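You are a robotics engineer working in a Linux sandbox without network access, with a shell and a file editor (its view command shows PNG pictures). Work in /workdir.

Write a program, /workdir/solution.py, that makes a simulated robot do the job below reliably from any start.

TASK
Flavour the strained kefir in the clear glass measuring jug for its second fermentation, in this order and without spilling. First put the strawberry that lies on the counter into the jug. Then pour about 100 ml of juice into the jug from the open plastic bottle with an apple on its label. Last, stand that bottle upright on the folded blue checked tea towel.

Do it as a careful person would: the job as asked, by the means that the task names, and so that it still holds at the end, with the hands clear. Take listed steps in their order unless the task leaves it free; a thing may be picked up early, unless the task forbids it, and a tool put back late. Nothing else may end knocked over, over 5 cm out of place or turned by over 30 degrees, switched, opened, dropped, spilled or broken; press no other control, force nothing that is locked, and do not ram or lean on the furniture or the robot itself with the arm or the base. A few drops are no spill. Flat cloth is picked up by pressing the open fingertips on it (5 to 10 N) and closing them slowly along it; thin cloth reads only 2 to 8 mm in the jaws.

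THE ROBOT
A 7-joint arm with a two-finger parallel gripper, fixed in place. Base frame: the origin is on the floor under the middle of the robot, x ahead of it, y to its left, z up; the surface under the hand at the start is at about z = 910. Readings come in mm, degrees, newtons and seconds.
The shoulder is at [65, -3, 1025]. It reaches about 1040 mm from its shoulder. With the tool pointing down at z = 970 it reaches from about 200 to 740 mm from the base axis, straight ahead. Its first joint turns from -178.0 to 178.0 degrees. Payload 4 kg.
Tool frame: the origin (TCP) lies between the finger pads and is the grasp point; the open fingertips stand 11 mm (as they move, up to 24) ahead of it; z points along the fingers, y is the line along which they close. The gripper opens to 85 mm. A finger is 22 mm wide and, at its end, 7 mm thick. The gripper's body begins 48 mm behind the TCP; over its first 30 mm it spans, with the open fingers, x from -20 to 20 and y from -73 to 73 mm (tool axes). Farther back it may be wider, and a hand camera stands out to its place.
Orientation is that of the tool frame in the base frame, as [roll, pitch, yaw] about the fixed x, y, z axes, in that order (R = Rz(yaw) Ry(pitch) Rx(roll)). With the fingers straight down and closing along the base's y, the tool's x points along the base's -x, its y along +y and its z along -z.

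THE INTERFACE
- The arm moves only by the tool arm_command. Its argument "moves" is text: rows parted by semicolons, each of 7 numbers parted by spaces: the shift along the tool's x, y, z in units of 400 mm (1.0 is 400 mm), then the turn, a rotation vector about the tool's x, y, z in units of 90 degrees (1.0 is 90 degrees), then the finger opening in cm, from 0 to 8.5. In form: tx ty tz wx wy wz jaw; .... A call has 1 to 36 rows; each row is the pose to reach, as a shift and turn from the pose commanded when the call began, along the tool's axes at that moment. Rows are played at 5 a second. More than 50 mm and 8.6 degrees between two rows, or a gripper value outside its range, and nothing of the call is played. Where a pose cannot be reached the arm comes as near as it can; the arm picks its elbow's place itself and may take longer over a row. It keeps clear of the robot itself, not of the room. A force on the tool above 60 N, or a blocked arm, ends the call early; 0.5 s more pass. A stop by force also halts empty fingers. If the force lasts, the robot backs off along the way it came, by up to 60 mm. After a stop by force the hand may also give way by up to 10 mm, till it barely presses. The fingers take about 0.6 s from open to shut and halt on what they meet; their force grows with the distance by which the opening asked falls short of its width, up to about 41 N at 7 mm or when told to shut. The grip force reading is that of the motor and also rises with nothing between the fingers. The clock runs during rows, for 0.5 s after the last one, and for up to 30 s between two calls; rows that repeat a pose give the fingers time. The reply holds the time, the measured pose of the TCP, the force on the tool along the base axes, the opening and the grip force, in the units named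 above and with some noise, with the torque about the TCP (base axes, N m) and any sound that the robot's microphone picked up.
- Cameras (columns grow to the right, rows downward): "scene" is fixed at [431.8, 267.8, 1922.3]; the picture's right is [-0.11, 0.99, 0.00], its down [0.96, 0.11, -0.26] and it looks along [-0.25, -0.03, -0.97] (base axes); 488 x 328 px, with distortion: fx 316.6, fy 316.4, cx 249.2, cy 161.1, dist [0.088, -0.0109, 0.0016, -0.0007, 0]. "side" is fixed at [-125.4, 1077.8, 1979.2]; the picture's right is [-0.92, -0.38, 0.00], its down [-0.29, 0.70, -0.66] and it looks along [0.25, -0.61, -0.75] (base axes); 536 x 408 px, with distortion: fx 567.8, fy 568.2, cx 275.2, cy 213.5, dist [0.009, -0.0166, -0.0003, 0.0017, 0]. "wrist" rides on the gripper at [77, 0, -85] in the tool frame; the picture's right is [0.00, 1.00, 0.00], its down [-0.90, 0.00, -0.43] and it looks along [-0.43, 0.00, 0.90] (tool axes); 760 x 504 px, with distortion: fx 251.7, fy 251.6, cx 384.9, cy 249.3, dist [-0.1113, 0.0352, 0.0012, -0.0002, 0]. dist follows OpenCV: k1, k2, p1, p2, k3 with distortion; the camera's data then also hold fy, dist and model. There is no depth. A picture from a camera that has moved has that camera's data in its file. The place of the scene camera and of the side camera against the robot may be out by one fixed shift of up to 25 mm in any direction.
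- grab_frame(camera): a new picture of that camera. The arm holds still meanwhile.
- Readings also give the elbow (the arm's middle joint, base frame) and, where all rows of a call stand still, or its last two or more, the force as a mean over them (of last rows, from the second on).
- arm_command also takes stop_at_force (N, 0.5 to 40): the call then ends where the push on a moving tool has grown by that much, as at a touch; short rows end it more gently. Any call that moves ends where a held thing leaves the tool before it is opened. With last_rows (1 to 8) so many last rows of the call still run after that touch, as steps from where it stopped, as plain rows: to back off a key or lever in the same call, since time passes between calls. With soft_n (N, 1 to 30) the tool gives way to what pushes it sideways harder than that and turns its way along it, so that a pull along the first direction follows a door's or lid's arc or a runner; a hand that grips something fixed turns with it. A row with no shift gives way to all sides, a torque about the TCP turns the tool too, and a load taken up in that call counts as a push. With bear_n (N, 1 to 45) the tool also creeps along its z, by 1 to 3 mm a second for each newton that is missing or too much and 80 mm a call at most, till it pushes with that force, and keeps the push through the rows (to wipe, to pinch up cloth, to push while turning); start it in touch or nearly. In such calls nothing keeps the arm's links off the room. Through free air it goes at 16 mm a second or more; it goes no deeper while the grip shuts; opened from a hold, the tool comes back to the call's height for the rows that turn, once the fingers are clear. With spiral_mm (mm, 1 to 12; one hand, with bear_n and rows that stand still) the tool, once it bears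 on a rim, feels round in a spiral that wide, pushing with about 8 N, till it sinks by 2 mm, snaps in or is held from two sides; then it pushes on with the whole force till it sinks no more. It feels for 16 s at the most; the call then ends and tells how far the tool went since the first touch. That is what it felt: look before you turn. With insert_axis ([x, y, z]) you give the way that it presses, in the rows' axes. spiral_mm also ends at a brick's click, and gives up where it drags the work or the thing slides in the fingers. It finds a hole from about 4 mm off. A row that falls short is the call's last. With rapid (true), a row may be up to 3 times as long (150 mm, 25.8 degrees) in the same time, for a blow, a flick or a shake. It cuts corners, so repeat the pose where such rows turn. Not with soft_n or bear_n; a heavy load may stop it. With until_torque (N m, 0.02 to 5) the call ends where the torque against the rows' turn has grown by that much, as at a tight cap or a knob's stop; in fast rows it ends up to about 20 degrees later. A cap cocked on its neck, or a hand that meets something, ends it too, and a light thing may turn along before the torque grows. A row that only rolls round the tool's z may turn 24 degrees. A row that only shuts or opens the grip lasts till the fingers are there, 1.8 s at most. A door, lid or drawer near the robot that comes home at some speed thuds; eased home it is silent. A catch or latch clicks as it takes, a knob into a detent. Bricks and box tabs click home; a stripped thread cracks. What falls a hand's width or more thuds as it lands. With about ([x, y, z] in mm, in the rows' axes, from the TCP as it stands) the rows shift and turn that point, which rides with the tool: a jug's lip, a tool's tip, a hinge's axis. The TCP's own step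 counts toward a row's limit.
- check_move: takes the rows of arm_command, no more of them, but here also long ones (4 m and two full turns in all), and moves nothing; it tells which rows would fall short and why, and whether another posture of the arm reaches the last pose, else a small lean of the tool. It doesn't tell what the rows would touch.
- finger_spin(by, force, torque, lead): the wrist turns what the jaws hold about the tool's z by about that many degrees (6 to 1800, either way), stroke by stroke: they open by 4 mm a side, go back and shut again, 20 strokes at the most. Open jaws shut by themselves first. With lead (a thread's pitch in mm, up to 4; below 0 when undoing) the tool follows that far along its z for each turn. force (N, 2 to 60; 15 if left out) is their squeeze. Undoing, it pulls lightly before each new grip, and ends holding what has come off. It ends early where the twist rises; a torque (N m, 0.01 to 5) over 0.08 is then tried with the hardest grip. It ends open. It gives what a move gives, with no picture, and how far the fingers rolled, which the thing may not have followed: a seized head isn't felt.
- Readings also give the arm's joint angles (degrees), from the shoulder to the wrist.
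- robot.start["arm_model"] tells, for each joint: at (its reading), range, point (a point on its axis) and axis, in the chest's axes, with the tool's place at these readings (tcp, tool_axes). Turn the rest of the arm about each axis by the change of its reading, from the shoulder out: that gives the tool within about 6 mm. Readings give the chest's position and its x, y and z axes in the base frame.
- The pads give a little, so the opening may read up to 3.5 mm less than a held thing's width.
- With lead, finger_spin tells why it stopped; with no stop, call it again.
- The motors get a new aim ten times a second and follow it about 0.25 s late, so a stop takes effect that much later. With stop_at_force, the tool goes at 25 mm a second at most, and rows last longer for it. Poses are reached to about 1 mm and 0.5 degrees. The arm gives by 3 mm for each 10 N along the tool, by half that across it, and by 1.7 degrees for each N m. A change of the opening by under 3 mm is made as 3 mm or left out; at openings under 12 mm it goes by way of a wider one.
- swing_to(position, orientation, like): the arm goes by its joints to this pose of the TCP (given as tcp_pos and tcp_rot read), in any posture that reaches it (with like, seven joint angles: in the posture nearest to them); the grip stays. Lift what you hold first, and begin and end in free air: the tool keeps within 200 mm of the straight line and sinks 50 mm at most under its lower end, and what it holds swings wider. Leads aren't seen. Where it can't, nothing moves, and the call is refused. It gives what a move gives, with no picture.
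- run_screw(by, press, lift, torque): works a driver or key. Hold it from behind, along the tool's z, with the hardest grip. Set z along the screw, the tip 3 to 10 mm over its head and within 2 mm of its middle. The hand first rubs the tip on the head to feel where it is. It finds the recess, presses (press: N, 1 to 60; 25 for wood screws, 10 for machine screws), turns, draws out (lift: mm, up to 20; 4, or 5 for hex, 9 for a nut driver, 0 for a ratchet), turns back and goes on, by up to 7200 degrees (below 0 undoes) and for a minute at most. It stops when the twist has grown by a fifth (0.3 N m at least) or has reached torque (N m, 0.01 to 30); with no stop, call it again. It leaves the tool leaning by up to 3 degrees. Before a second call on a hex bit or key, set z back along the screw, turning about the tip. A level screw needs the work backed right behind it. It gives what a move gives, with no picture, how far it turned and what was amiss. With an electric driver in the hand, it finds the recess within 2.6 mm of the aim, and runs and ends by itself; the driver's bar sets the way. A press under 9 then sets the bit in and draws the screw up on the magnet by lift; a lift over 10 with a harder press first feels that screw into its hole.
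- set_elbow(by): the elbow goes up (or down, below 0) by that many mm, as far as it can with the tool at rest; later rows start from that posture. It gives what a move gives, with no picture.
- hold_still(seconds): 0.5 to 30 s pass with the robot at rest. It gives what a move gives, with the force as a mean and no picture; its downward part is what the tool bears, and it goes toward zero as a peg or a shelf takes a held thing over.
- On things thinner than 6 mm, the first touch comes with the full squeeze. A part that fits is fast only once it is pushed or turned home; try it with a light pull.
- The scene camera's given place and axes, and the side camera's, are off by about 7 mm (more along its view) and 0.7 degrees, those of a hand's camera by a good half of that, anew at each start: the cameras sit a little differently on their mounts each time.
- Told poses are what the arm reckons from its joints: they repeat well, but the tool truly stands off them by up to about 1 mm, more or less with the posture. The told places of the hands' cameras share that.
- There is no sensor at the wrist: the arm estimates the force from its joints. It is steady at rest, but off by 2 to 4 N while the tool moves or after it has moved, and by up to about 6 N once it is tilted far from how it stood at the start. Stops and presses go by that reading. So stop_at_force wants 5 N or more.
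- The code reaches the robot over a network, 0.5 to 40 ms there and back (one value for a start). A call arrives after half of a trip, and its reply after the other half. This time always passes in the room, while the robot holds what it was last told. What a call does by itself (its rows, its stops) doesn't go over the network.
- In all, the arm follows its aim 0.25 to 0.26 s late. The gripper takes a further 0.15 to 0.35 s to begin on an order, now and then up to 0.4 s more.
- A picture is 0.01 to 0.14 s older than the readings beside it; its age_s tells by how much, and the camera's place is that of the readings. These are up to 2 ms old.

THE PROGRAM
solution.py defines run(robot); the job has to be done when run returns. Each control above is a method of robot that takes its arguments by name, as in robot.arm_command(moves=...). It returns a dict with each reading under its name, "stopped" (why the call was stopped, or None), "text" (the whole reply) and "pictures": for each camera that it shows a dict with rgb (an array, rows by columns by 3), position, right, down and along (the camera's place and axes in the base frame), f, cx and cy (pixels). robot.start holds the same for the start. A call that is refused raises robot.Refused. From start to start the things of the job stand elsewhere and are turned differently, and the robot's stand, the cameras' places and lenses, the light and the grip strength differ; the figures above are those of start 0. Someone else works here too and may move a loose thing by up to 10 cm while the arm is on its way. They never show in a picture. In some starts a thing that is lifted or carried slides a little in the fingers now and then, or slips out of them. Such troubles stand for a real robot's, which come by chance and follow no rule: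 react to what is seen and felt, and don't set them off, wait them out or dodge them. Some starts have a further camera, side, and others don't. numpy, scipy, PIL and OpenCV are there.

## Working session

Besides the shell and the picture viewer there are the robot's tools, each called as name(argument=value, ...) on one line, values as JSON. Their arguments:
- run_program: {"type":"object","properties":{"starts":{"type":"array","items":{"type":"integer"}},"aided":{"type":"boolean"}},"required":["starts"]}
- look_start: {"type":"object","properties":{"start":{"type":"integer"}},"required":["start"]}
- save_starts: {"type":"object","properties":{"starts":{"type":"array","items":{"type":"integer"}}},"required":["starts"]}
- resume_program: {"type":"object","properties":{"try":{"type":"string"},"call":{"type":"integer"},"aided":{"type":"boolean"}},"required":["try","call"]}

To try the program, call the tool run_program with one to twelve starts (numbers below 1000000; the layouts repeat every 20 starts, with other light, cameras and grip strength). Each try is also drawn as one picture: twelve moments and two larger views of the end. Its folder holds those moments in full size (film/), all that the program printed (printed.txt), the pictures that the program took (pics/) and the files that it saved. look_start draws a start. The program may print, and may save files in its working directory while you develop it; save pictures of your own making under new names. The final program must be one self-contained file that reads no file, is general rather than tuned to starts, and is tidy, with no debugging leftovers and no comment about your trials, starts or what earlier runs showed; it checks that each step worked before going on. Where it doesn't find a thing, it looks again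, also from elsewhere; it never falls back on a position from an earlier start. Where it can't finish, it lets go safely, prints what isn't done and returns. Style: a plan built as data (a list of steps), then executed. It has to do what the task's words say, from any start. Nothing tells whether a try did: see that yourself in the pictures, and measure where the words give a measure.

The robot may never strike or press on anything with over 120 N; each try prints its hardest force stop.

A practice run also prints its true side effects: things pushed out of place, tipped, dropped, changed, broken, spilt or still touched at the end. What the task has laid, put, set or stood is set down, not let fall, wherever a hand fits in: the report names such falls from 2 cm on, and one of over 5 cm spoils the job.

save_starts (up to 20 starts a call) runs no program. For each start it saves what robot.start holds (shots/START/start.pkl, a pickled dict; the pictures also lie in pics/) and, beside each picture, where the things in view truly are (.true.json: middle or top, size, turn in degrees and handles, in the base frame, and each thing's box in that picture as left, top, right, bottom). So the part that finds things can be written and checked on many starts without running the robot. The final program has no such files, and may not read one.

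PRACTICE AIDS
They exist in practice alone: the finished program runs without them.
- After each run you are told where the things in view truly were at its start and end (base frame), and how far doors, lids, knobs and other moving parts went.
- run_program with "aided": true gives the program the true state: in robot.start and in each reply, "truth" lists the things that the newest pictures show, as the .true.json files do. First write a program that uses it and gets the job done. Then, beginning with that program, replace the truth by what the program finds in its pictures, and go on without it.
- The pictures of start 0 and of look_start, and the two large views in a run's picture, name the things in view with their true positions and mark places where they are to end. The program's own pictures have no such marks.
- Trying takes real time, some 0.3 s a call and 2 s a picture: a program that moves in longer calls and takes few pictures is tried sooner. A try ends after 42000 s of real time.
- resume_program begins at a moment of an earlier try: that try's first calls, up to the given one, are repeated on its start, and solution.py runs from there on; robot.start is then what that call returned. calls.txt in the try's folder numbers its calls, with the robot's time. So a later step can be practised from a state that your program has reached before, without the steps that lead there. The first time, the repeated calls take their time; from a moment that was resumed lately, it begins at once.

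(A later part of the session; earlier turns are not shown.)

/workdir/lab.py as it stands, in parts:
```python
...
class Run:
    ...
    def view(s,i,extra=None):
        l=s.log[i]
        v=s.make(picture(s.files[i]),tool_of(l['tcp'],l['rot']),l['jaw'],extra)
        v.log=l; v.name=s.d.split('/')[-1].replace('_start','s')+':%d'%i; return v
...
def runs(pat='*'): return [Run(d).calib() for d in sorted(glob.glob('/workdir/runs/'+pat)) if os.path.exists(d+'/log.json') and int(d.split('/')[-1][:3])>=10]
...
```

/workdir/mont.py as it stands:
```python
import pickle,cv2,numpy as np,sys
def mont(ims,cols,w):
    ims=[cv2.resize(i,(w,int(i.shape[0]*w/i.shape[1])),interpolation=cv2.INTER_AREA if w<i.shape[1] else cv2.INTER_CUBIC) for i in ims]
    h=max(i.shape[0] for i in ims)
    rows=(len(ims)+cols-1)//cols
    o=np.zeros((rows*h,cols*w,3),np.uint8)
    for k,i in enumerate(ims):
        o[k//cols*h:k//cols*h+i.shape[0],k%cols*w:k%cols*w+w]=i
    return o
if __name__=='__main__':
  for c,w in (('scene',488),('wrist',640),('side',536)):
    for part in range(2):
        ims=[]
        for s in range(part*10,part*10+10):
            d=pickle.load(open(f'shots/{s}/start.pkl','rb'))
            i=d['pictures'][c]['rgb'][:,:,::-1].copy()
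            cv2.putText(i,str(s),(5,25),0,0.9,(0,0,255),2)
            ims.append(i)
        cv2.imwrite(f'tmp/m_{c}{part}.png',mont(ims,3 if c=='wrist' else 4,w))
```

```bash
cd /workdir && cat dev/aided.py dev/spy.py lab.py fake.py t_survey.py mm.py
```

```text
import json
LOG=[]; STATE={}
NAMES={'strawberry':'strawberry','jug':'glass measuring jug','bottle':'apple juice bottle','towel':'folded tea towel'}
def true_thing(name):
    t=STATE['truth'].get(NAMES[name])
    p=np.array(t['centre'],float); p[2]=910
    if name=='jug': p-=16*heading(t['yaw'])
    return Thing(p,t['yaw'])
FINDERS={n:(lambda views,counter,near=None,n=n: true_thing(n)) for n in NAMES}
def calibrate(views,counter): return np.eye(4),910.
def steps(job):
    for f in (job.survey,job.pick_berry,job.drop_berry,job.grasp_bottle,job.pour,job.stand_bottle):
        print('STEP',f.__name__); f()
    print('POURED',job.poured)
def run(robot): steps(Job(robot))
import json,inspect,traceback
if 'STATE' not in globals(): STATE={}; LOG=[]
class Spy:
    def __init__(s,r):
        s._r=r; s.start=r.start; s.Refused=r.Refused; s.n=0; s.last=r.start; STATE['truth']={}; s.seen(r.start)
    def seen(s,rep):
        for t in rep.get('truth',[]) or []:
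            o=STATE['truth'].get(t['name'])
            if o and t['name'] in('strawberry','glass measuring jug','apple juice bottle','folded tea towel') and np.linalg.norm(np.subtract(o['centre'],t['centre']))>2.5:
                print('   TRUTH',t['name'],t['centre'],t['yaw'],t['tilt'])
            STATE['truth'][t['name']]=t
    def __getattr__(s,name):
        f=getattr(s._r,name)
        def call(**kw):
            who=[x.function for x in inspect.stack()[1:7] if x.function not in('<lambda>','<genexpr>','call','run','steps','play','move','must_move','swing','look')][:3]
            try: rep=f(**kw)
            except s._r.Refused as e:
                print('REFUSED',name,who,e); raise
            s.n+=1; s.seen(rep)
            if name=='grab_frame':
                job=STATE.get('job')
                LOG.append(dict(n=s.n,cam=kw['camera'],who=who,tcp=s.last['tcp_pos'],rot=s.last['tcp_rot'],jaw=job and job.arm.jaw,held=None if job is None or job.held is None else job.held.tolist(),
                    truth={k:v for k,v in STATE['truth'].items()},now=[t['name'] for t in rep.get('truth',[]) or []]))
                json.dump(LOG,open('log.json','w')); print(s.n,'PIC',len(LOG),kw['camera'],who)
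            elif 'tcp_pos' in rep:
                s.last=rep
                extra=[l for l in rep['text'].split('\n') if not l.startswith(('chest','elbow','joint','tcp_','clock','wrist_force','mean force','moment','grip'))]
                print(s.n,name[:5],who,'t',rep['clock'],rep['tcp_pos'],'F',rep.get('mean force',rep['wrist_force']),'w',rep['gripper_width'],rep['grip_force'],'q',[round(v) for v in rep['joint angles']],*extra)
            return rep
        return call
_run=run; _init=Job.__init__
def _init2(self,robot): _init(self,robot); STATE['job']=self
Job.__init__=_init2
def run(robot):
    try: _run(Spy(robot))
    except Exception: print(traceback.format_exc())
    print('\n'*3+' '*3000)
"""offline helpers on the real sources"""
import json,glob,pickle,os,sys,time
for _f in sorted(glob.glob('/workdir/src/*.py')): exec(compile(open(_f).read(),_f,'exec'))
np.set_printoptions(precision=1,suppress=True,linewidth=200)
from mont import mont
NAMES={'strawberry':'strawberry','jug':'glass measuring jug','bottle':'apple juice bottle','towel':'folded tea towel'}
def picture(f):
    d=json.load(open(f[:-4]+'.json')); d['rgb']=cv2.imread(f)[:,:,::-1].copy(); return d
def tool_of(p,r): return pose(p,Rotation.from_euler('xyz',r,degrees=True).as_matrix())
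def truth_thing(truth,name):
    t=truth[NAMES[name]]; p=np.array(t['centre'],float); p[2]=910
    if name=='jug': p-=16*heading(t['yaw'])
    return p,t['yaw']
class Run:
    def __init__(s,d):
        s.d=d; s.k=int(d.split('start')[-1]); s.log=json.load(open(d+'/log.json'))
        s.files=sorted(glob.glob(d+'/pics/*wrist.png'))
        s.first=s.files.pop(0); s.log=[l for l in s.log if l['cam']=='wrist']; s.rig=Rig(); s.cache={}
    def start_view(s):
        st=pickle.load(open(f'/workdir/shots/{s.k%20}/start.pkl','rb')); p=picture(s.first)
        return s.make(p,tool_of(st['tcp_pos'],st['tcp_rot']),85)
    def survey(s): return [s.start_view()]+[s.view(i) for i in s.where('survey')]
    def calib(s):
        f=s.d+'/rig.pkl'
        if os.path.exists(f): s.rig.__dict__.update(pickle.load(open(f,'rb')))
        else: calibrate(s.rig,s.survey()); pickle.dump(s.rig.__dict__,open(f,'wb'))
        return s
    def make(s,p,tool,jaw,extra=None):
        balls=hand_balls(jaw)
        if extra is not None: balls=np.vstack([balls,extra])
        v=View(p,s.rig,moved_balls(tool,balls)); v.tool=tool; v.rgb=p['rgb']; return v
    def view(s,i,extra=None):
        l=s.log[i]
        v=s.make(picture(s.files[i]),tool_of(l['tcp'],l['rot']),l['jaw'],extra)
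        v.log=l; v.name=s.d.split('/')[-1].replace('_start','s')+':%d'%i; return v
    def where(s,*who): return [i for i,l in enumerate(s.log) if all(w in l['who'] for w in who)]
def runs(pat='*'): return [Run(d).calib() for d in sorted(glob.glob('/workdir/runs/'+pat)) if os.path.exists(d+'/log.json') and int(d.split('/')[-1][:3])>=10]
def heat(s,lo,hi): return cv2.applyColorMap((ramp(s,lo,hi)*255).astype(np.uint8),cv2.COLORMAP_JET)[::-1]
def second(patch,s,p,r=25): return float(s[~patch.within(p,r)].max())
def plot(curves,xr,yr,w=600,h=400):
    im=np.full((h,w,3),255,np.uint8); cols=[(255,0,0),(0,160,0),(0,0,255),(0,160,200),(200,0,200),(0,0,0),(200,160,0),(120,120,120)]
    for x in np.linspace(*xr,11): u=int((x-xr[0])/(xr[1]-xr[0])*w); cv2.line(im,(u,0),(u,h),(220,)*3); cv2.putText(im,'%g'%round(x,2),(u,h-4),0,.4,(0,0,0))
    for y in np.linspace(*yr,6): v=int(h-(y-yr[0])/(yr[1]-yr[0])*h); cv2.line(im,(0,v),(w,v),(220,)*3); cv2.putText(im,'%g'%round(y,2),(0,v+12),0,.4,(0,0,0))
    for k,(x,y,*n) in enumerate(curves):
        P=np.c_[(np.array(x)-xr[0])/(xr[1]-xr[0])*w,h-(np.array(y)-yr[0])/(yr[1]-yr[0])*h]
        cv2.polylines(im,[np.round(P).astype(np.int32)],False,cols[k%8],1,cv2.LINE_AA)
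        if n: cv2.putText(im,str(n[0]),(w-90,15+14*k),0,.45,cols[k%8])
    return im
"""kinematic stand-in for the robot, to try the planner offline"""
import pickle,json,sys,time,io,contextlib
src=''.join(open('/workdir/'+f).read() for f in ('src/10_head.py','src/20_arm.py','src/30_view.py','src/50_gauge.py','src/60_job.py','dev/aided.py'))
exec(src)
np.set_printoptions(precision=0,suppress=True,linewidth=200)
View.hide=lambda s,b:None
class Fake:
    class Refused(Exception): pass
    def __init__(s,k):
        s.start=pickle.load(open(f'/workdir/shots/{k}/start.pkl','rb')); s.m=Kinematics(s.start); s.q=np.array(s.start['joint angles']); s.t=0; s.jaw=85; s.margin=99
        STATE['truth']={t['name']:t for t in json.load(open(f'/workdir/shots/{k}/pics/000_scene.true.json'))['things']}
    def rep(s,text=''):
        T=s.m.forward(s.q)[0]; s.margin=min(s.margin,s.m.margin(s.q))
        return {'stopped':None,'text':text,'clock':s.t,'tcp_pos':T[:3,3],'tcp_rot':Rotation.from_matrix(T[:3,:3]).as_euler('xyz',degrees=True),'joint angles':s.q,'grip_force':5*(s.jaw<33),'gripper_width':s.jaw,'mean force':[0,0,s.t*.08],'pictures':s.start['pictures']}
    def grab_frame(s,camera): return s.rep()
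    def hold_still(s,seconds): s.t+=seconds+.5; return s.rep()
    def swing_to(s,position,orientation,like): s.t+=abs(s.q-like).max()/18+.5; s.q=np.array(like); return s.rep()
    def arm_command(s,moves,**kw):
        T=s.m.forward(s.q)[0]
        for r in moves.split(';'):
            v=np.array(r.split(),float); s.jaw=v[6]*10; s.t+=.2
            q=s.m.follow([T@pose(v[:3]*400,Rotation.from_rotvec(v[3:6]*90,degrees=True).as_matrix())],s.q)
            if q is None: return s.rep('out of reach')
            s.q=q[0]; s.margin=min(s.margin,s.m.margin(s.q))
        s.t+=.5; return s.rep()
if __name__=='__main__':
    ob=Job.best
    for k in range(20):
        f=Fake(k); out=[]
        def best(o,p):
            o=list(o); c=ob(o,p); out.append('%s %.0f(%d)'%(p.split()[-1][:5],c.cost,sum(x is not None for x in o))); return c
        Job.best=staticmethod(best); t=time.time()
        try:
            with contextlib.redirect_stdout(io.StringIO()): run(f)
        except Setback as e: out.append('FAIL '+str(e))
        print(k,'t=%.0f cpu=%.1f m=%.0f'%(f.t,time.time()-t,f.margin),*out)
from lab import *
np.set_printoptions(precision=2)
ims=[]
for r in runs(sys.argv[1] if len(sys.argv)>1 else '*'):
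    sv=r.survey(); T=r.log[0]['truth']; base=np.array([60,0,0.])
    patch=Patch((420,60),760,2.5,r.rig.counter); patch.wanted=patch.within(base,830)&~patch.within(base,230); o=''
    t=time.time()
    for n,sc in (('bottle',bottle_scores),('jug',jug_scores),('towel',towel_scores),('strawberry',berry_scores)):
        S=pooled(sv,patch,sc); P,yaw=truth_thing(T,n)
        f=FINDERS[n](sv,patch); b=S[patch.within(P,25)].max(); s2=second(patch,S,P,90 if n=='towel' else 35)
        o+=' | %s %.2f/%.2f '%(n[:3],b,s2)+('None' if f is None else 'e%.1f'%apart(f.place,P)+('' if f.yaw is None else ' y%.0f'%((f.yaw-yaw+45)%90-45 if n!='strawberry' else wrap(f.yaw-yaw))))
        if n=='bottle': o+=' s%.2f'%track_bottle.score
        ims.append(heat(S,0,b))
    print(r.d[-11:],o,'%.1fs'%(time.time()-t))
cv2.imwrite('tmp/a.png',mont(ims[:16],4,450))
import sys,cv2
from mont import mont
# usage: mm.py out cols width files...
ims=[]
for f in sys.argv[4:]:
    i=cv2.imread(f); cv2.putText(i,f.split('/')[-1][:-4],(5,20),0,0.6,(0,0,255),2); ims.append(i)
cv2.imwrite(sys.argv[1],mont(ims,int(sys.argv[2]),int(sys.argv[3])))
```

```bash
cd /workdir && ls runs/010_start0 runs/010_start0/pics | head -80 && python3 mm.py tmp/a.png 5 380 $(ls runs/010_start0/pics/*wrist.png) && grep -v "hold_" runs/010_start0/printed.txt | cut -c1-220 | head -150
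```

```text
runs/010_start0:
calls.txt
film
film.png
log.json
pics
printed.txt
rig.pkl
solution.py

runs/010_start0/pics:
000_scene.json
000_scene.png
000_side.json
000_side.png
000_wrist.json
000_wrist.png
005_wrist.json
005_wrist.png
008_wrist.json
008_wrist.png
010_wrist.json
010_wrist.png
012_wrist.json
012_wrist.png
017_wrist.json
017_wrist.png
024_wrist.json
024_wrist.png
026_wrist.json
026_wrist.png
028_wrist.json
028_wrist.png
038_wrist.json
038_wrist.png
043_wrist.json
043_wrist.png
045_wrist.json
045_wrist.png
051_wrist.json
051_wrist.png
058_wrist.json
058_wrist.png
060_wrist.json
060_wrist.png
068_wrist.json
068_wrist.png
070_wrist.json
070_wrist.png
073_wrist.json
073_wrist.png
075_wrist.json
075_wrist.png
077_wrist.json
077_wrist.png
082_wrist.json
082_wrist.png
085_wrist.json
085_wrist.png
089_wrist.json
089_wrist.png
155_wrist.json
155_wrist.png
157_wrist.json
157_wrist.png
160_wrist.json
160_wrist.png
169_wrist.json
169_wrist.png
STEP survey
1 swing ['travel', 'survey'] t 2.8 [244.1, 305.6, 1236.4] F [-0.6, -0.4, 0.5] w 85.2 0.1 q [61, 1, 3, 71, 0, 99, 82]
2 swing ['travel', 'survey'] t 5.6 [243.1, 322.7, 1261.3] F [-0.1, -0.8, 0.1] w 85.2 0.1 q [61, -2, 1, 72, 0, 93, 41]
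3 swing ['travel', 'survey'] t 8.4 [239.9, 338.0, 1292.3] F [-0.8, 1.4, -0.6] w 85.2 0.1 q [58, -6, -3, 73, 0, 86, 1]
4 PIC 1 wrist ['survey', '<module>']
5 swing ['travel', 'survey'] t 10.7 [398.2, 179.3, 1291.3] F [-1.3, 2.1, -0.5] w 85.2 0.0 q [29, -6, 1, 73, 0, 86, 0]
6 PIC 2 wrist ['survey', '<module>']
7 swing ['travel', 'survey'] t 13.0 [440.9, -40.2, 1291.7] F [-0.4, 1.2, -0.7] w 85.2 0.1 q [-7, -6, 0, 73, 0, 86, 0]
8 PIC 3 wrist ['survey', '<module>']
9 swing ['travel', 'survey'] t 15.2 [353.6, -246.6, 1291.8] F [-0.1, 3.4, -1.9] w 85.2 0.0 q [-38, -6, 2, 73, 0, 86, 0]
10 PIC 4 wrist ['survey', '<module>']
STEP pick_berry
11 arm_c ['set_jaw', 'pick_berry', '<module>'] t 16.4 [353.5, -246.8, 1291.7] F [-0.19, 3.16, -2.39] w 56.4 0.1 q [-38, -6, 2, 73, 0, 86, 0]
12 swing ['travel', 'view_from', 'pick_berry'] t 18.5 [401.3, -65.6, 1179.0] F [-0.3, 0.7, -1.0] w 56.4 0.2 q [-10, -15, 1, 100, 0, 67, 0]
13 swing ['travel', 'view_from', 'pick_berry'] t 20.4 [326.8, 87.3, 1055.1] F [0.1, 0.2, -0.3] w 56.4 0.0 q [17, -23, 0, 128, -1, 48, 1]
14 PIC 5 wrist ['view_from', 'pick_berry']
15 swing ['travel', 'pick_berry'] t 23.6 [346.3, 90.5, 1050.6] F [-0.6, 1.1, -0.8] w 56.4 0.1 q [14, -15, 0, 122, -4, 53, -39]
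16 swing ['travel', 'pick_berry'] t 26.3 [367.7, 94.1, 1044.5] F [-1.3, 0.7, -0.3] w 56.1 0.0 q [6, -7, -4, 115, -8, 59, -78]
17 swing ['travel', 'pick_berry'] t 29.0 [390.6, 95.2, 1035.9] F [0.2, 0.8, 0.1] w 56.1 0.1 q [3, 1, -4, 109, -11, 64, -120]
18 arm_c ['pick_berry'] t 29.8 [390.5, 95.3, 1036.0] F [0.12, 0.78, 0.04] w 56.4 0.0 q [3, 1, -4, 109, -11, 64, -120]
19 PIC 6 wrist ['pick_berry', '<module>']
20 arm_c ['pick_berry'] t 31.0 [390.5, 95.9, 985.5] F [-0.5, 0.7, 0.0] w 56.4 0.0 q [3, 4, -4, 115, -12, 54, -118]
21 PIC 7 wrist ['pick_berry', '<module>']
22 arm_c ['pick_berry'] t 32.2 [395.2, 105.7, 936.3] F [-1.6, -0.3, 0.3] w 56.1 0.1 q [8, 9, -1, 120, -14, 44, -117]
23 PIC 8 wrist ['pick_berry', '<module>']
24 arm_c ['set_jaw', 'pick_berry', '<module>'] t 33.5 [395.1, 105.6, 936.5] F [-1.57, -0.11, 0.29] w 39.3 0.1 q [8, 9, -1, 120, -14, 44, -117]
25 arm_c ['set_jaw', 'pick_berry', '<module>'] t 34.7 [395.1, 105.6, 936.6] F [-1.56, -0.11, 0.3] w 37.2 0.2 q [8, 9, -1, 120, -14, 44, -117]
26 arm_c ['set_jaw', 'pick_berry', '<module>'] t 36.3 [395.1, 105.7, 936.6] F [-1.54, -0.11, 0.3] w 36.0 0.0 q [8, 9, -1, 120, -14, 44, -117]
27 arm_c ['set_jaw', 'pick_berry', '<module>'] t 37.4 [395.1, 105.6, 936.6] F [-1.55, -0.1, 0.3] w 34.5 0.0 q [8, 9, -1, 120, -14, 44, -117]
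28 arm_c ['set_jaw', 'pick_berry', '<module>'] t 38.8 [395.1, 105.6, 936.6] F [-1.57, -0.08, 0.34] w 33.3 1.3 q [8, 9, -1, 120, -14, 44, -117]
29 arm_c ['set_jaw', 'pick_berry', '<module>'] t 40.9 [395.1, 105.6, 936.8] F [-1.54, -0.11, 0.48] w 32.4 2.7 q [8, 9, -1, 120, -14, 44, -117]
   TRUTH strawberry [393.0, 101.0, 1023.0] -120.0 3
30 arm_c ['pick_berry'] t 42.8 [390.1, 96.0, 1036.1] F [-1.2, 0.9, -0.7] w 32.4 2.7 q [7, 1, 0, 109, -11, 64, -120]
31 PIC 9 wrist ['pick_berry', '<module>']
STEP drop_berry
   TRUTH strawberry [386.0, 101.0, 1094.0] -122.0 8
32 swing ['travel', 'drop_berry'] t 44.4 [380.3, 94.8, 1106.4] F [-2.1, 0.2, -0.9] w 32.4 2.7 q [7, -11, -1, 109, -11, 64, -120]
   TRUTH strawberry [313.0, 366.0, 1165.0] -68.0 15
33 swing ['travel', 'drop_berry'] t 47.2 [313.1, 360.5, 1178.4] F [-1.0, -0.3, 0.1] w 32.4 2.2 q [51, 9, -4, 73, 1, 86, -115]
   TRUTH strawberry [325.0, 382.0, 1070.0] -65.0 17
34 swing ['travel', 'drop_berry'] t 48.5 [325.8, 378.2, 1083.9] F [-0.9, -0.2, 0.3] w 32.4 2.1 q [54, 21, 0, 74, 0, 85, -115]
35 PIC 10 wrist ['drop_berry', '<module>']
   TRUTH strawberry [325.0, 382.0, 1014.0] -65.0 17
36 arm_c ['drop_berry'] t 50.1 [326.0, 378.3, 1028.5] F [-0.6, -0.3, -0.7] w 32.4 2.8 q [54, 22, 0, 82, 0, 76, -115]
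37 PIC 11 wrist ['drop_berry', '<module>']
   TRUTH strawberry [325.0, 381.0, 965.0] -65.0 17
38 arm_c ['drop_berry'] t 52.1 [326.1, 377.6, 978.7] F [-0.1, 0.9, 1.2] w 32.4 2.7 q [54, 24, 0, 88, 0, 67, -114]
   TRUTH strawberry [327.0, 377.0, 946.0] -69.0 39
39 arm_c ['set_jaw', 'drop_berry', '<module>'] t 53.3 [326.1, 377.6, 978.8] F [-0.18, 0.96, 1.12] w 38.7 0.0 q [54, 24, 0, 88, 0, 67, -114]
41 arm_c ['drop_berry'] t 56.2 [326.0, 378.1, 1084.9] F [-2.0, 1.0, -0.8] w 38.7 0.0 q [54, 21, 0, 74, 0, 86, -115]
42 PIC 12 wrist ['drop_berry', '<module>']
43 arm_c ['set_jaw', 'drop_berry', '<module>'] t 57.8 [325.9, 378.1, 1083.8] F [-1.65, 0.65, 0.01] w 85.2 0.0 q [54, 21, 0, 74, 0, 85, -114]
44 swing ['travel', 'view_from', 'drop_berry'] t 60.5 [314.4, 360.6, 1091.5] F [-0.6, 1.1, 0.0] w 85.2 0.0 q [52, 11, -3, 86, 0, 73, -77]
45 swing ['travel', 'view_from', 'drop_berry'] t 63.2 [299.3, 339.6, 1095.1] F [-0.2, 1.6, -0.5] w 85.2 0.0 q [48, 2, -6, 99, 0, 62, -38]
46 swing ['travel', 'view_from', 'drop_berry'] t 65.9 [283.0, 316.5, 1094.5] F [-0.5, 1.8, 0.1] w 85.2 0.1 q [49, -8, -5, 111, -2, 50, 2]
47 PIC 13 wrist ['view_from', 'drop_berry']
STEP grasp_bottle
48 swing ['travel', 'view_from', 'grasp_bottle'] t 68.3 [311.6, 115.9, 1186.7] F [-1.8, 4.4, -3.0] w 85.2 0.1 q [24, -45, 0, 129, -2, 39, 2]
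49 PIC 14 wrist ['view_from', 'grasp_bottle']
50 swing ['travel', 'grasp_bottle'] t 71.4 [479.4, 48.0, 1330.2] F [-3.3, 6.1, -3.9] w 85.2 0.0 q [5, -28, 0, 126, 26, -4, -4]
51 swing ['travel', 'grasp_bottle'] t 74.4 [528.7, 104.2, 1316.0] F [-3.7, 4.6, -0.9] w 85.2 0.1 q [-13, -12, 1, 123, 70, -48, -27]
52 swing ['travel', 'grasp_bottle'] t 77.3 [419.6, 117.8, 1193.8] F [-3.7, 2.3, 0.5] w 85.2 0.0 q [-33, 5, 1, 120, 107, -92, -41]
53 swing ['travel', 'grasp_bottle'] t 78.6 [445.2, 101.4, 1141.9] F [-5.0, 2.4, 0.6] w 85.2 0.0 q [-33, 17, 1, 120, 107, -92, -41]
54 arm_c ['grasp_bottle'] t 79.3 [445.1, 101.5, 1142.2] F [-5.06, 2.43, 0.78] w 85.2 0.1 q [-33, 17, 1, 120, 107, -92, -41]
55 PIC 15 wrist ['grasp_bottle', '<module>']
56 arm_c ['grasp_bottle'] t 81.1 [445.3, 101.4, 1052.4] F [-3.6, 2.8, 0.3] w 85.2 0.0 q [-33, 29, 1, 126, 106, -87, -24]
57 PIC 16 wrist ['grasp_bottle', '<module>']
58 arm_c ['grasp_bottle'] t 82.5 [461.5, 146.6, 1041.4] F [-4.7, 1.8, -0.6] w 85.2 0.1 q [-27, 30, -2, 128, 99, -81, -22]
59 PIC 17 wrist ['grasp_bottle', '<module>']
60 arm_c ['grasp_bottle'] t 83.9 [477.4, 191.5, 1031.6] F [-5.1, 1.9, -1.2] w 85.2 0.1 q [-21, 32, -6, 128, 91, -76, -20]
61 PIC 18 wrist ['grasp_bottle', '<module>']
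62 arm_c ['set_jaw', 'grasp_bottle', '<module>'] t 85.5 [477.2, 190.7, 1032.0] F [-4.99, 1.96, -0.75] w 67.5 29.7 q [-21, 32, -6, 128, 91, -77, -20]
63 PIC 19 wrist ['grasp_bottle', '<module>']
   TRUTH apple juice bottle [479.0, 192.0, 1041.0] 70.0 0
64 arm_c ['grasp_bottle'] t 86.7 [477.7, 190.4, 1046.7] F [-4.1, 2.3, -5.3] w 68.1 25.2 q [-22, 30, -6, 128, 92, -77, -23]
   TRUTH apple juice bottle [478.0, 193.0, 1152.0] 70.0 0
65 arm_c ['grasp_bottle'] t 88.8 [477.5, 191.1, 1157.0] F [-5.0, 2.8, -6.5] w 68.1 25.4 q [-22, 15, -6, 120, 96, -79, -46]
67 PIC 20 wrist ['grasp_bottle', '<module>']
STEP pour
   TRUTH apple juice bottle [425.0, 243.0, 1148.0] 75.0 40
68 arm_c ['peek', 'pour'] t 94.2 [421.9, 243.6, 1152.6] F [-1.9, 1.3, -6.3] w 68.1 25.6 q [-14, -2, -12, 118, 111, -62, -37]
69 PIC 21 wrist ['peek', 'pour']
   TRUTH apple juice bottle [460.0, 402.0, 1088.0] 100.0 30
70 arm_c ['pour'] t 100.4 [457.3, 399.7, 1092.8] F [-4.0, 1.9, -3.7] w 68.1 25.0 q [-1, 35, -20, 105, 96, -68, -12]
   TRUTH apple juice bottle [448.0, 400.0, 1070.0] 100.0 60
71 arm_c ['pour'] t 103.0 [443.3, 396.9, 1073.1] F [-6.3, 2.3, -3.8] w 68.1 25.5 q [-2, 37, -21, 114, 87, -68, 30]
72 PIC 22 wrist ['pour', '<module>']
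73 arm_c ['meter', 'pour'] t 103.7 [445.2, 397.6, 1071.8] F [-6.2, 1.5, -4.4] w 68.1 26.2 q [-2, 38, -21, 114, 86, -68, 36]
77 arm_c ['meter', 'pour'] t 107.6 [446.5, 397.7, 1070.2] F [-5.1, 2.3, -4.0] w 68.1 25.9 q [-2, 38, -22, 114, 85, -68, 39]
   TRUTH apple juice bottle [453.0, 401.0, 1070.0] 99.0 68
81 arm_c ['meter', 'pour'] t 111.4 [447.8, 397.9, 1071.6] F [-5.1, 2.0, -6.1] w 68.1 26.5 q [-2, 38, -22, 114, 85, -68, 41]
85 arm_c ['meter', 'pour'] t 115.2 [449.0, 398.2, 1072.3] F [-4.7, 1.9, -5.5] w 68.1 26.1 q [-2, 38, -22, 114, 85, -68, 43]
89 arm_c ['meter', 'pour'] t 119.1 [448.9, 398.1, 1072.0] F [-4.4, 1.8, -5.6] w 68.1 26.1 q [-2, 39, -22, 114, 84, -69, 46]
93 arm_c ['meter', 'pour'] t 122.9 [450.5, 398.5, 1072.0] F [-4.9, 1.8, -4.6] w 68.1 26.1 q [-2, 39, -22, 114, 84, -69, 48]
97 arm_c ['meter', 'pour'] t 126.9 [450.6, 398.5, 1071.6] F [-5.6, 0.3, -3.7] w 68.1 26.4 q [-2, 39, -22, 114, 84, -69, 50]
101 arm_c ['meter', 'pour'] t 130.7 [450.8, 398.7, 1071.0] F [-5.3, 2.0, -4.7] w 68.1 26.5 q [-2, 40, -22, 115, 84, -70, 53]
105 arm_c ['meter', 'pour'] t 134.6 [451.1, 398.7, 1069.7] F [-5.7, 2.1, -4.1] w 68.1 26.7 q [-2, 40, -22, 115, 84, -70, 55]
109 arm_c ['meter', 'pour'] t 138.4 [451.9, 398.7, 1070.0] F [-4.6, 1.9, -5.7] w 68.1 26.0 q [-2, 40, -22, 114, 84, -70, 57]
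   TRUTH strawberry [332.0, 375.0, 947.0] -56.0 49
   TRUTH strawberry [335.0, 370.0, 948.0] -70.0 40
   TRUTH strawberry [336.0, 361.0, 948.0] -74.0 37
117 arm_c ['meter', 'pour'] t 146.4 [451.9, 398.8, 1071.0] F [-4.4, 1.8, -4.9] w 68.1 26.7 q [-2, 40, -22, 114, 84, -70, 58]
   TRUTH strawberry [335.0, 357.0, 953.0] -75.0 40
121 arm_c ['meter', 'pour'] t 150.2 [452.0, 398.7, 1070.9] F [-5.1, 2.5, -3.8] w 68.1 26.1 q [-2, 41, -22, 114, 83, -71, 60]
   TRUTH strawberry [336.0, 354.0, 958.0] -76.0 43
   TRUTH apple juice bottle [448.0, 400.0, 1071.0] 100.0 60
125 arm_c ['meter', 'pour'] t 154.9 [443.5, 397.3, 1073.8] F [-4.2, 3.2, -5.1] w 68.1 26.0 q [-3, 37, -22, 114, 87, -68, 31]
   TRUTH apple juice bottle [459.0, 402.0, 1088.0] 100.0 30
126 arm_c ['pour'] t 157.6 [456.8, 399.5, 1092.8] F [-5.6, 2.5, -3.7] w 68.1 26.2 q [-2, 35, -21, 106, 95, -68, -11]
   TRUTH apple juice bottle [457.0, 401.0, 1147.0] 100.0 1
127 arm_c ['pour'] t 159.8 [457.2, 399.0, 1157.2] F [-4.4, 1.7, -4.2] w 68.1 25.3 q [-1, 31, -19, 96, 103, -74, -57]
129 PIC 23 wrist ['pour', '<module>']
STEP stand_bottle
   TRUTH apple juice bottle [257.0, 479.0, 1145.0] 107.0 41
130 arm_c ['peek', 'stand_bottle'] t 166.9 [250.5, 478.5, 1153.2] F [-3.6, 0.8, -2.4] w 68.1 25.2 q [16, 7, -28, 110, 112, -48, -43]
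131 PIC 24 wrist ['peek', 'stand_bottle']
   TRUTH apple juice bottle [89.0, 551.0, 1147.0] 127.0 1
132 arm_c ['stand_bottle'] t 171.9 [90.2, 549.0, 1157.0] F [-3.6, -0.9, -2.4] w 68.1 25.5 q [28, 23, -36, 112, 91, -56, -48]
133 PIC 25 wrist ['stand_bottle', '<module>']
   TRUTH apple juice bottle [89.0, 551.0, 1053.0] 127.0 1
134 arm_c ['stand_bottle'] t 173.7 [89.8, 549.0, 1068.5] F [-4.1, 0.4, -2.8] w 68.1 25.8 q [30, 35, -34, 118, 84, -54, -29]
   TRUTH apple juice bottle [89.0, 551.0, 1043.0] 127.0 1
135 arm_c ['stand_bottle'] t 175.7 [89.8, 548.8, 1059.0] F [-3.6, 0.6, -1.4] w 68.1 25.4 q [31, 36, -34, 118, 84, -54, -26] stopped in row 7: the force on the tool changed by as much as was asked; the commanded pose now 
137 arm_c ['set_jaw', 'stand_bottle', '<module>'] t 178.4 [89.5, 549.1, 1058.7] F [-3.81, 0.24, 1.74] w 85.2 0.0 q [31, 36, -34, 118, 84, -54, -26]
139 arm_c ['stand_bottle'] t 181.6 [141.0, 481.2, 1068.7] F [-4.5, 0.1, 1.1] w 85.2 0.0 q [19, 32, -32, 121, 95, -62, -31]
140 arm_c ['stand_bottle'] t 182.9 [141.3, 480.6, 1148.8] F [-4.6, 0.3, 0.0] w 85.2 0.1 q [16, 22, -33, 116, 99, -67, -47]
141 PIC 26 wrist ['stand_bottle', '<module>']
POURED 98.23563817576957



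                                                                                                                                                                                                                            
```

View /workdir/tmp/a.png

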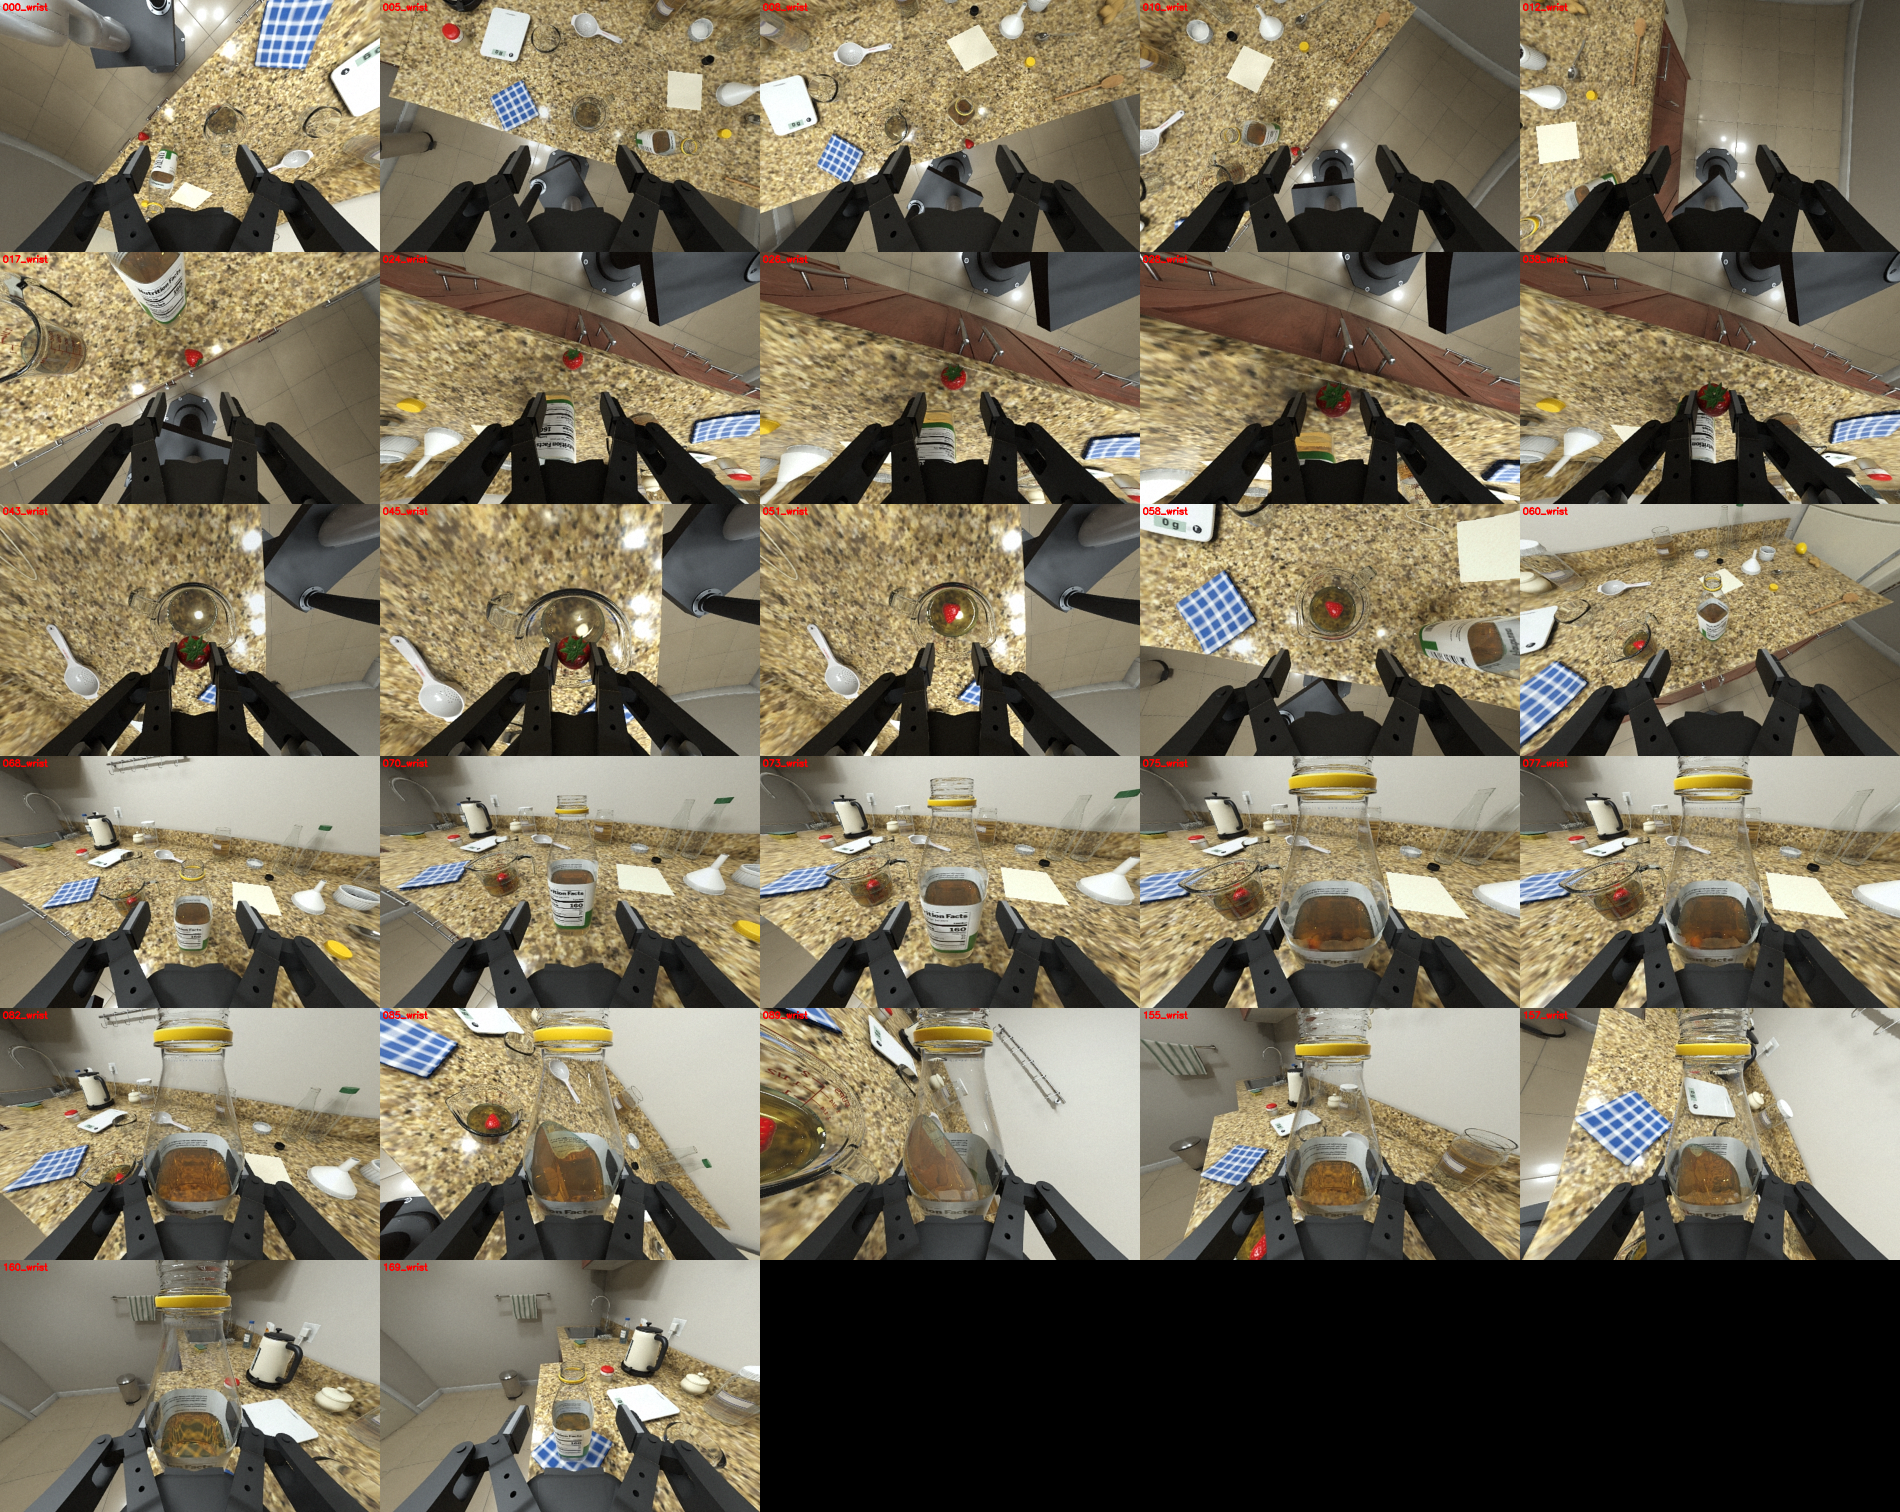

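```bash
cd /workdir && cat > tmp/t1.py <<'E'
import sys; sys.path.insert(0,'/workdir')
from lab import *
ims=[]
for r in runs():
    for i in (18,19,20,21,22,24):
        v=r.view(i); im=v.rgb[:,200:570,::-1].copy(); cv2.putText(im,v.name,(5,490),0,.6,(0,0,255),2); ims.append(im)
cv2.imwrite('tmp/a.png',mont(ims,6,330))
E
python3 tmp/t1.py
```

```text
(no output)
```

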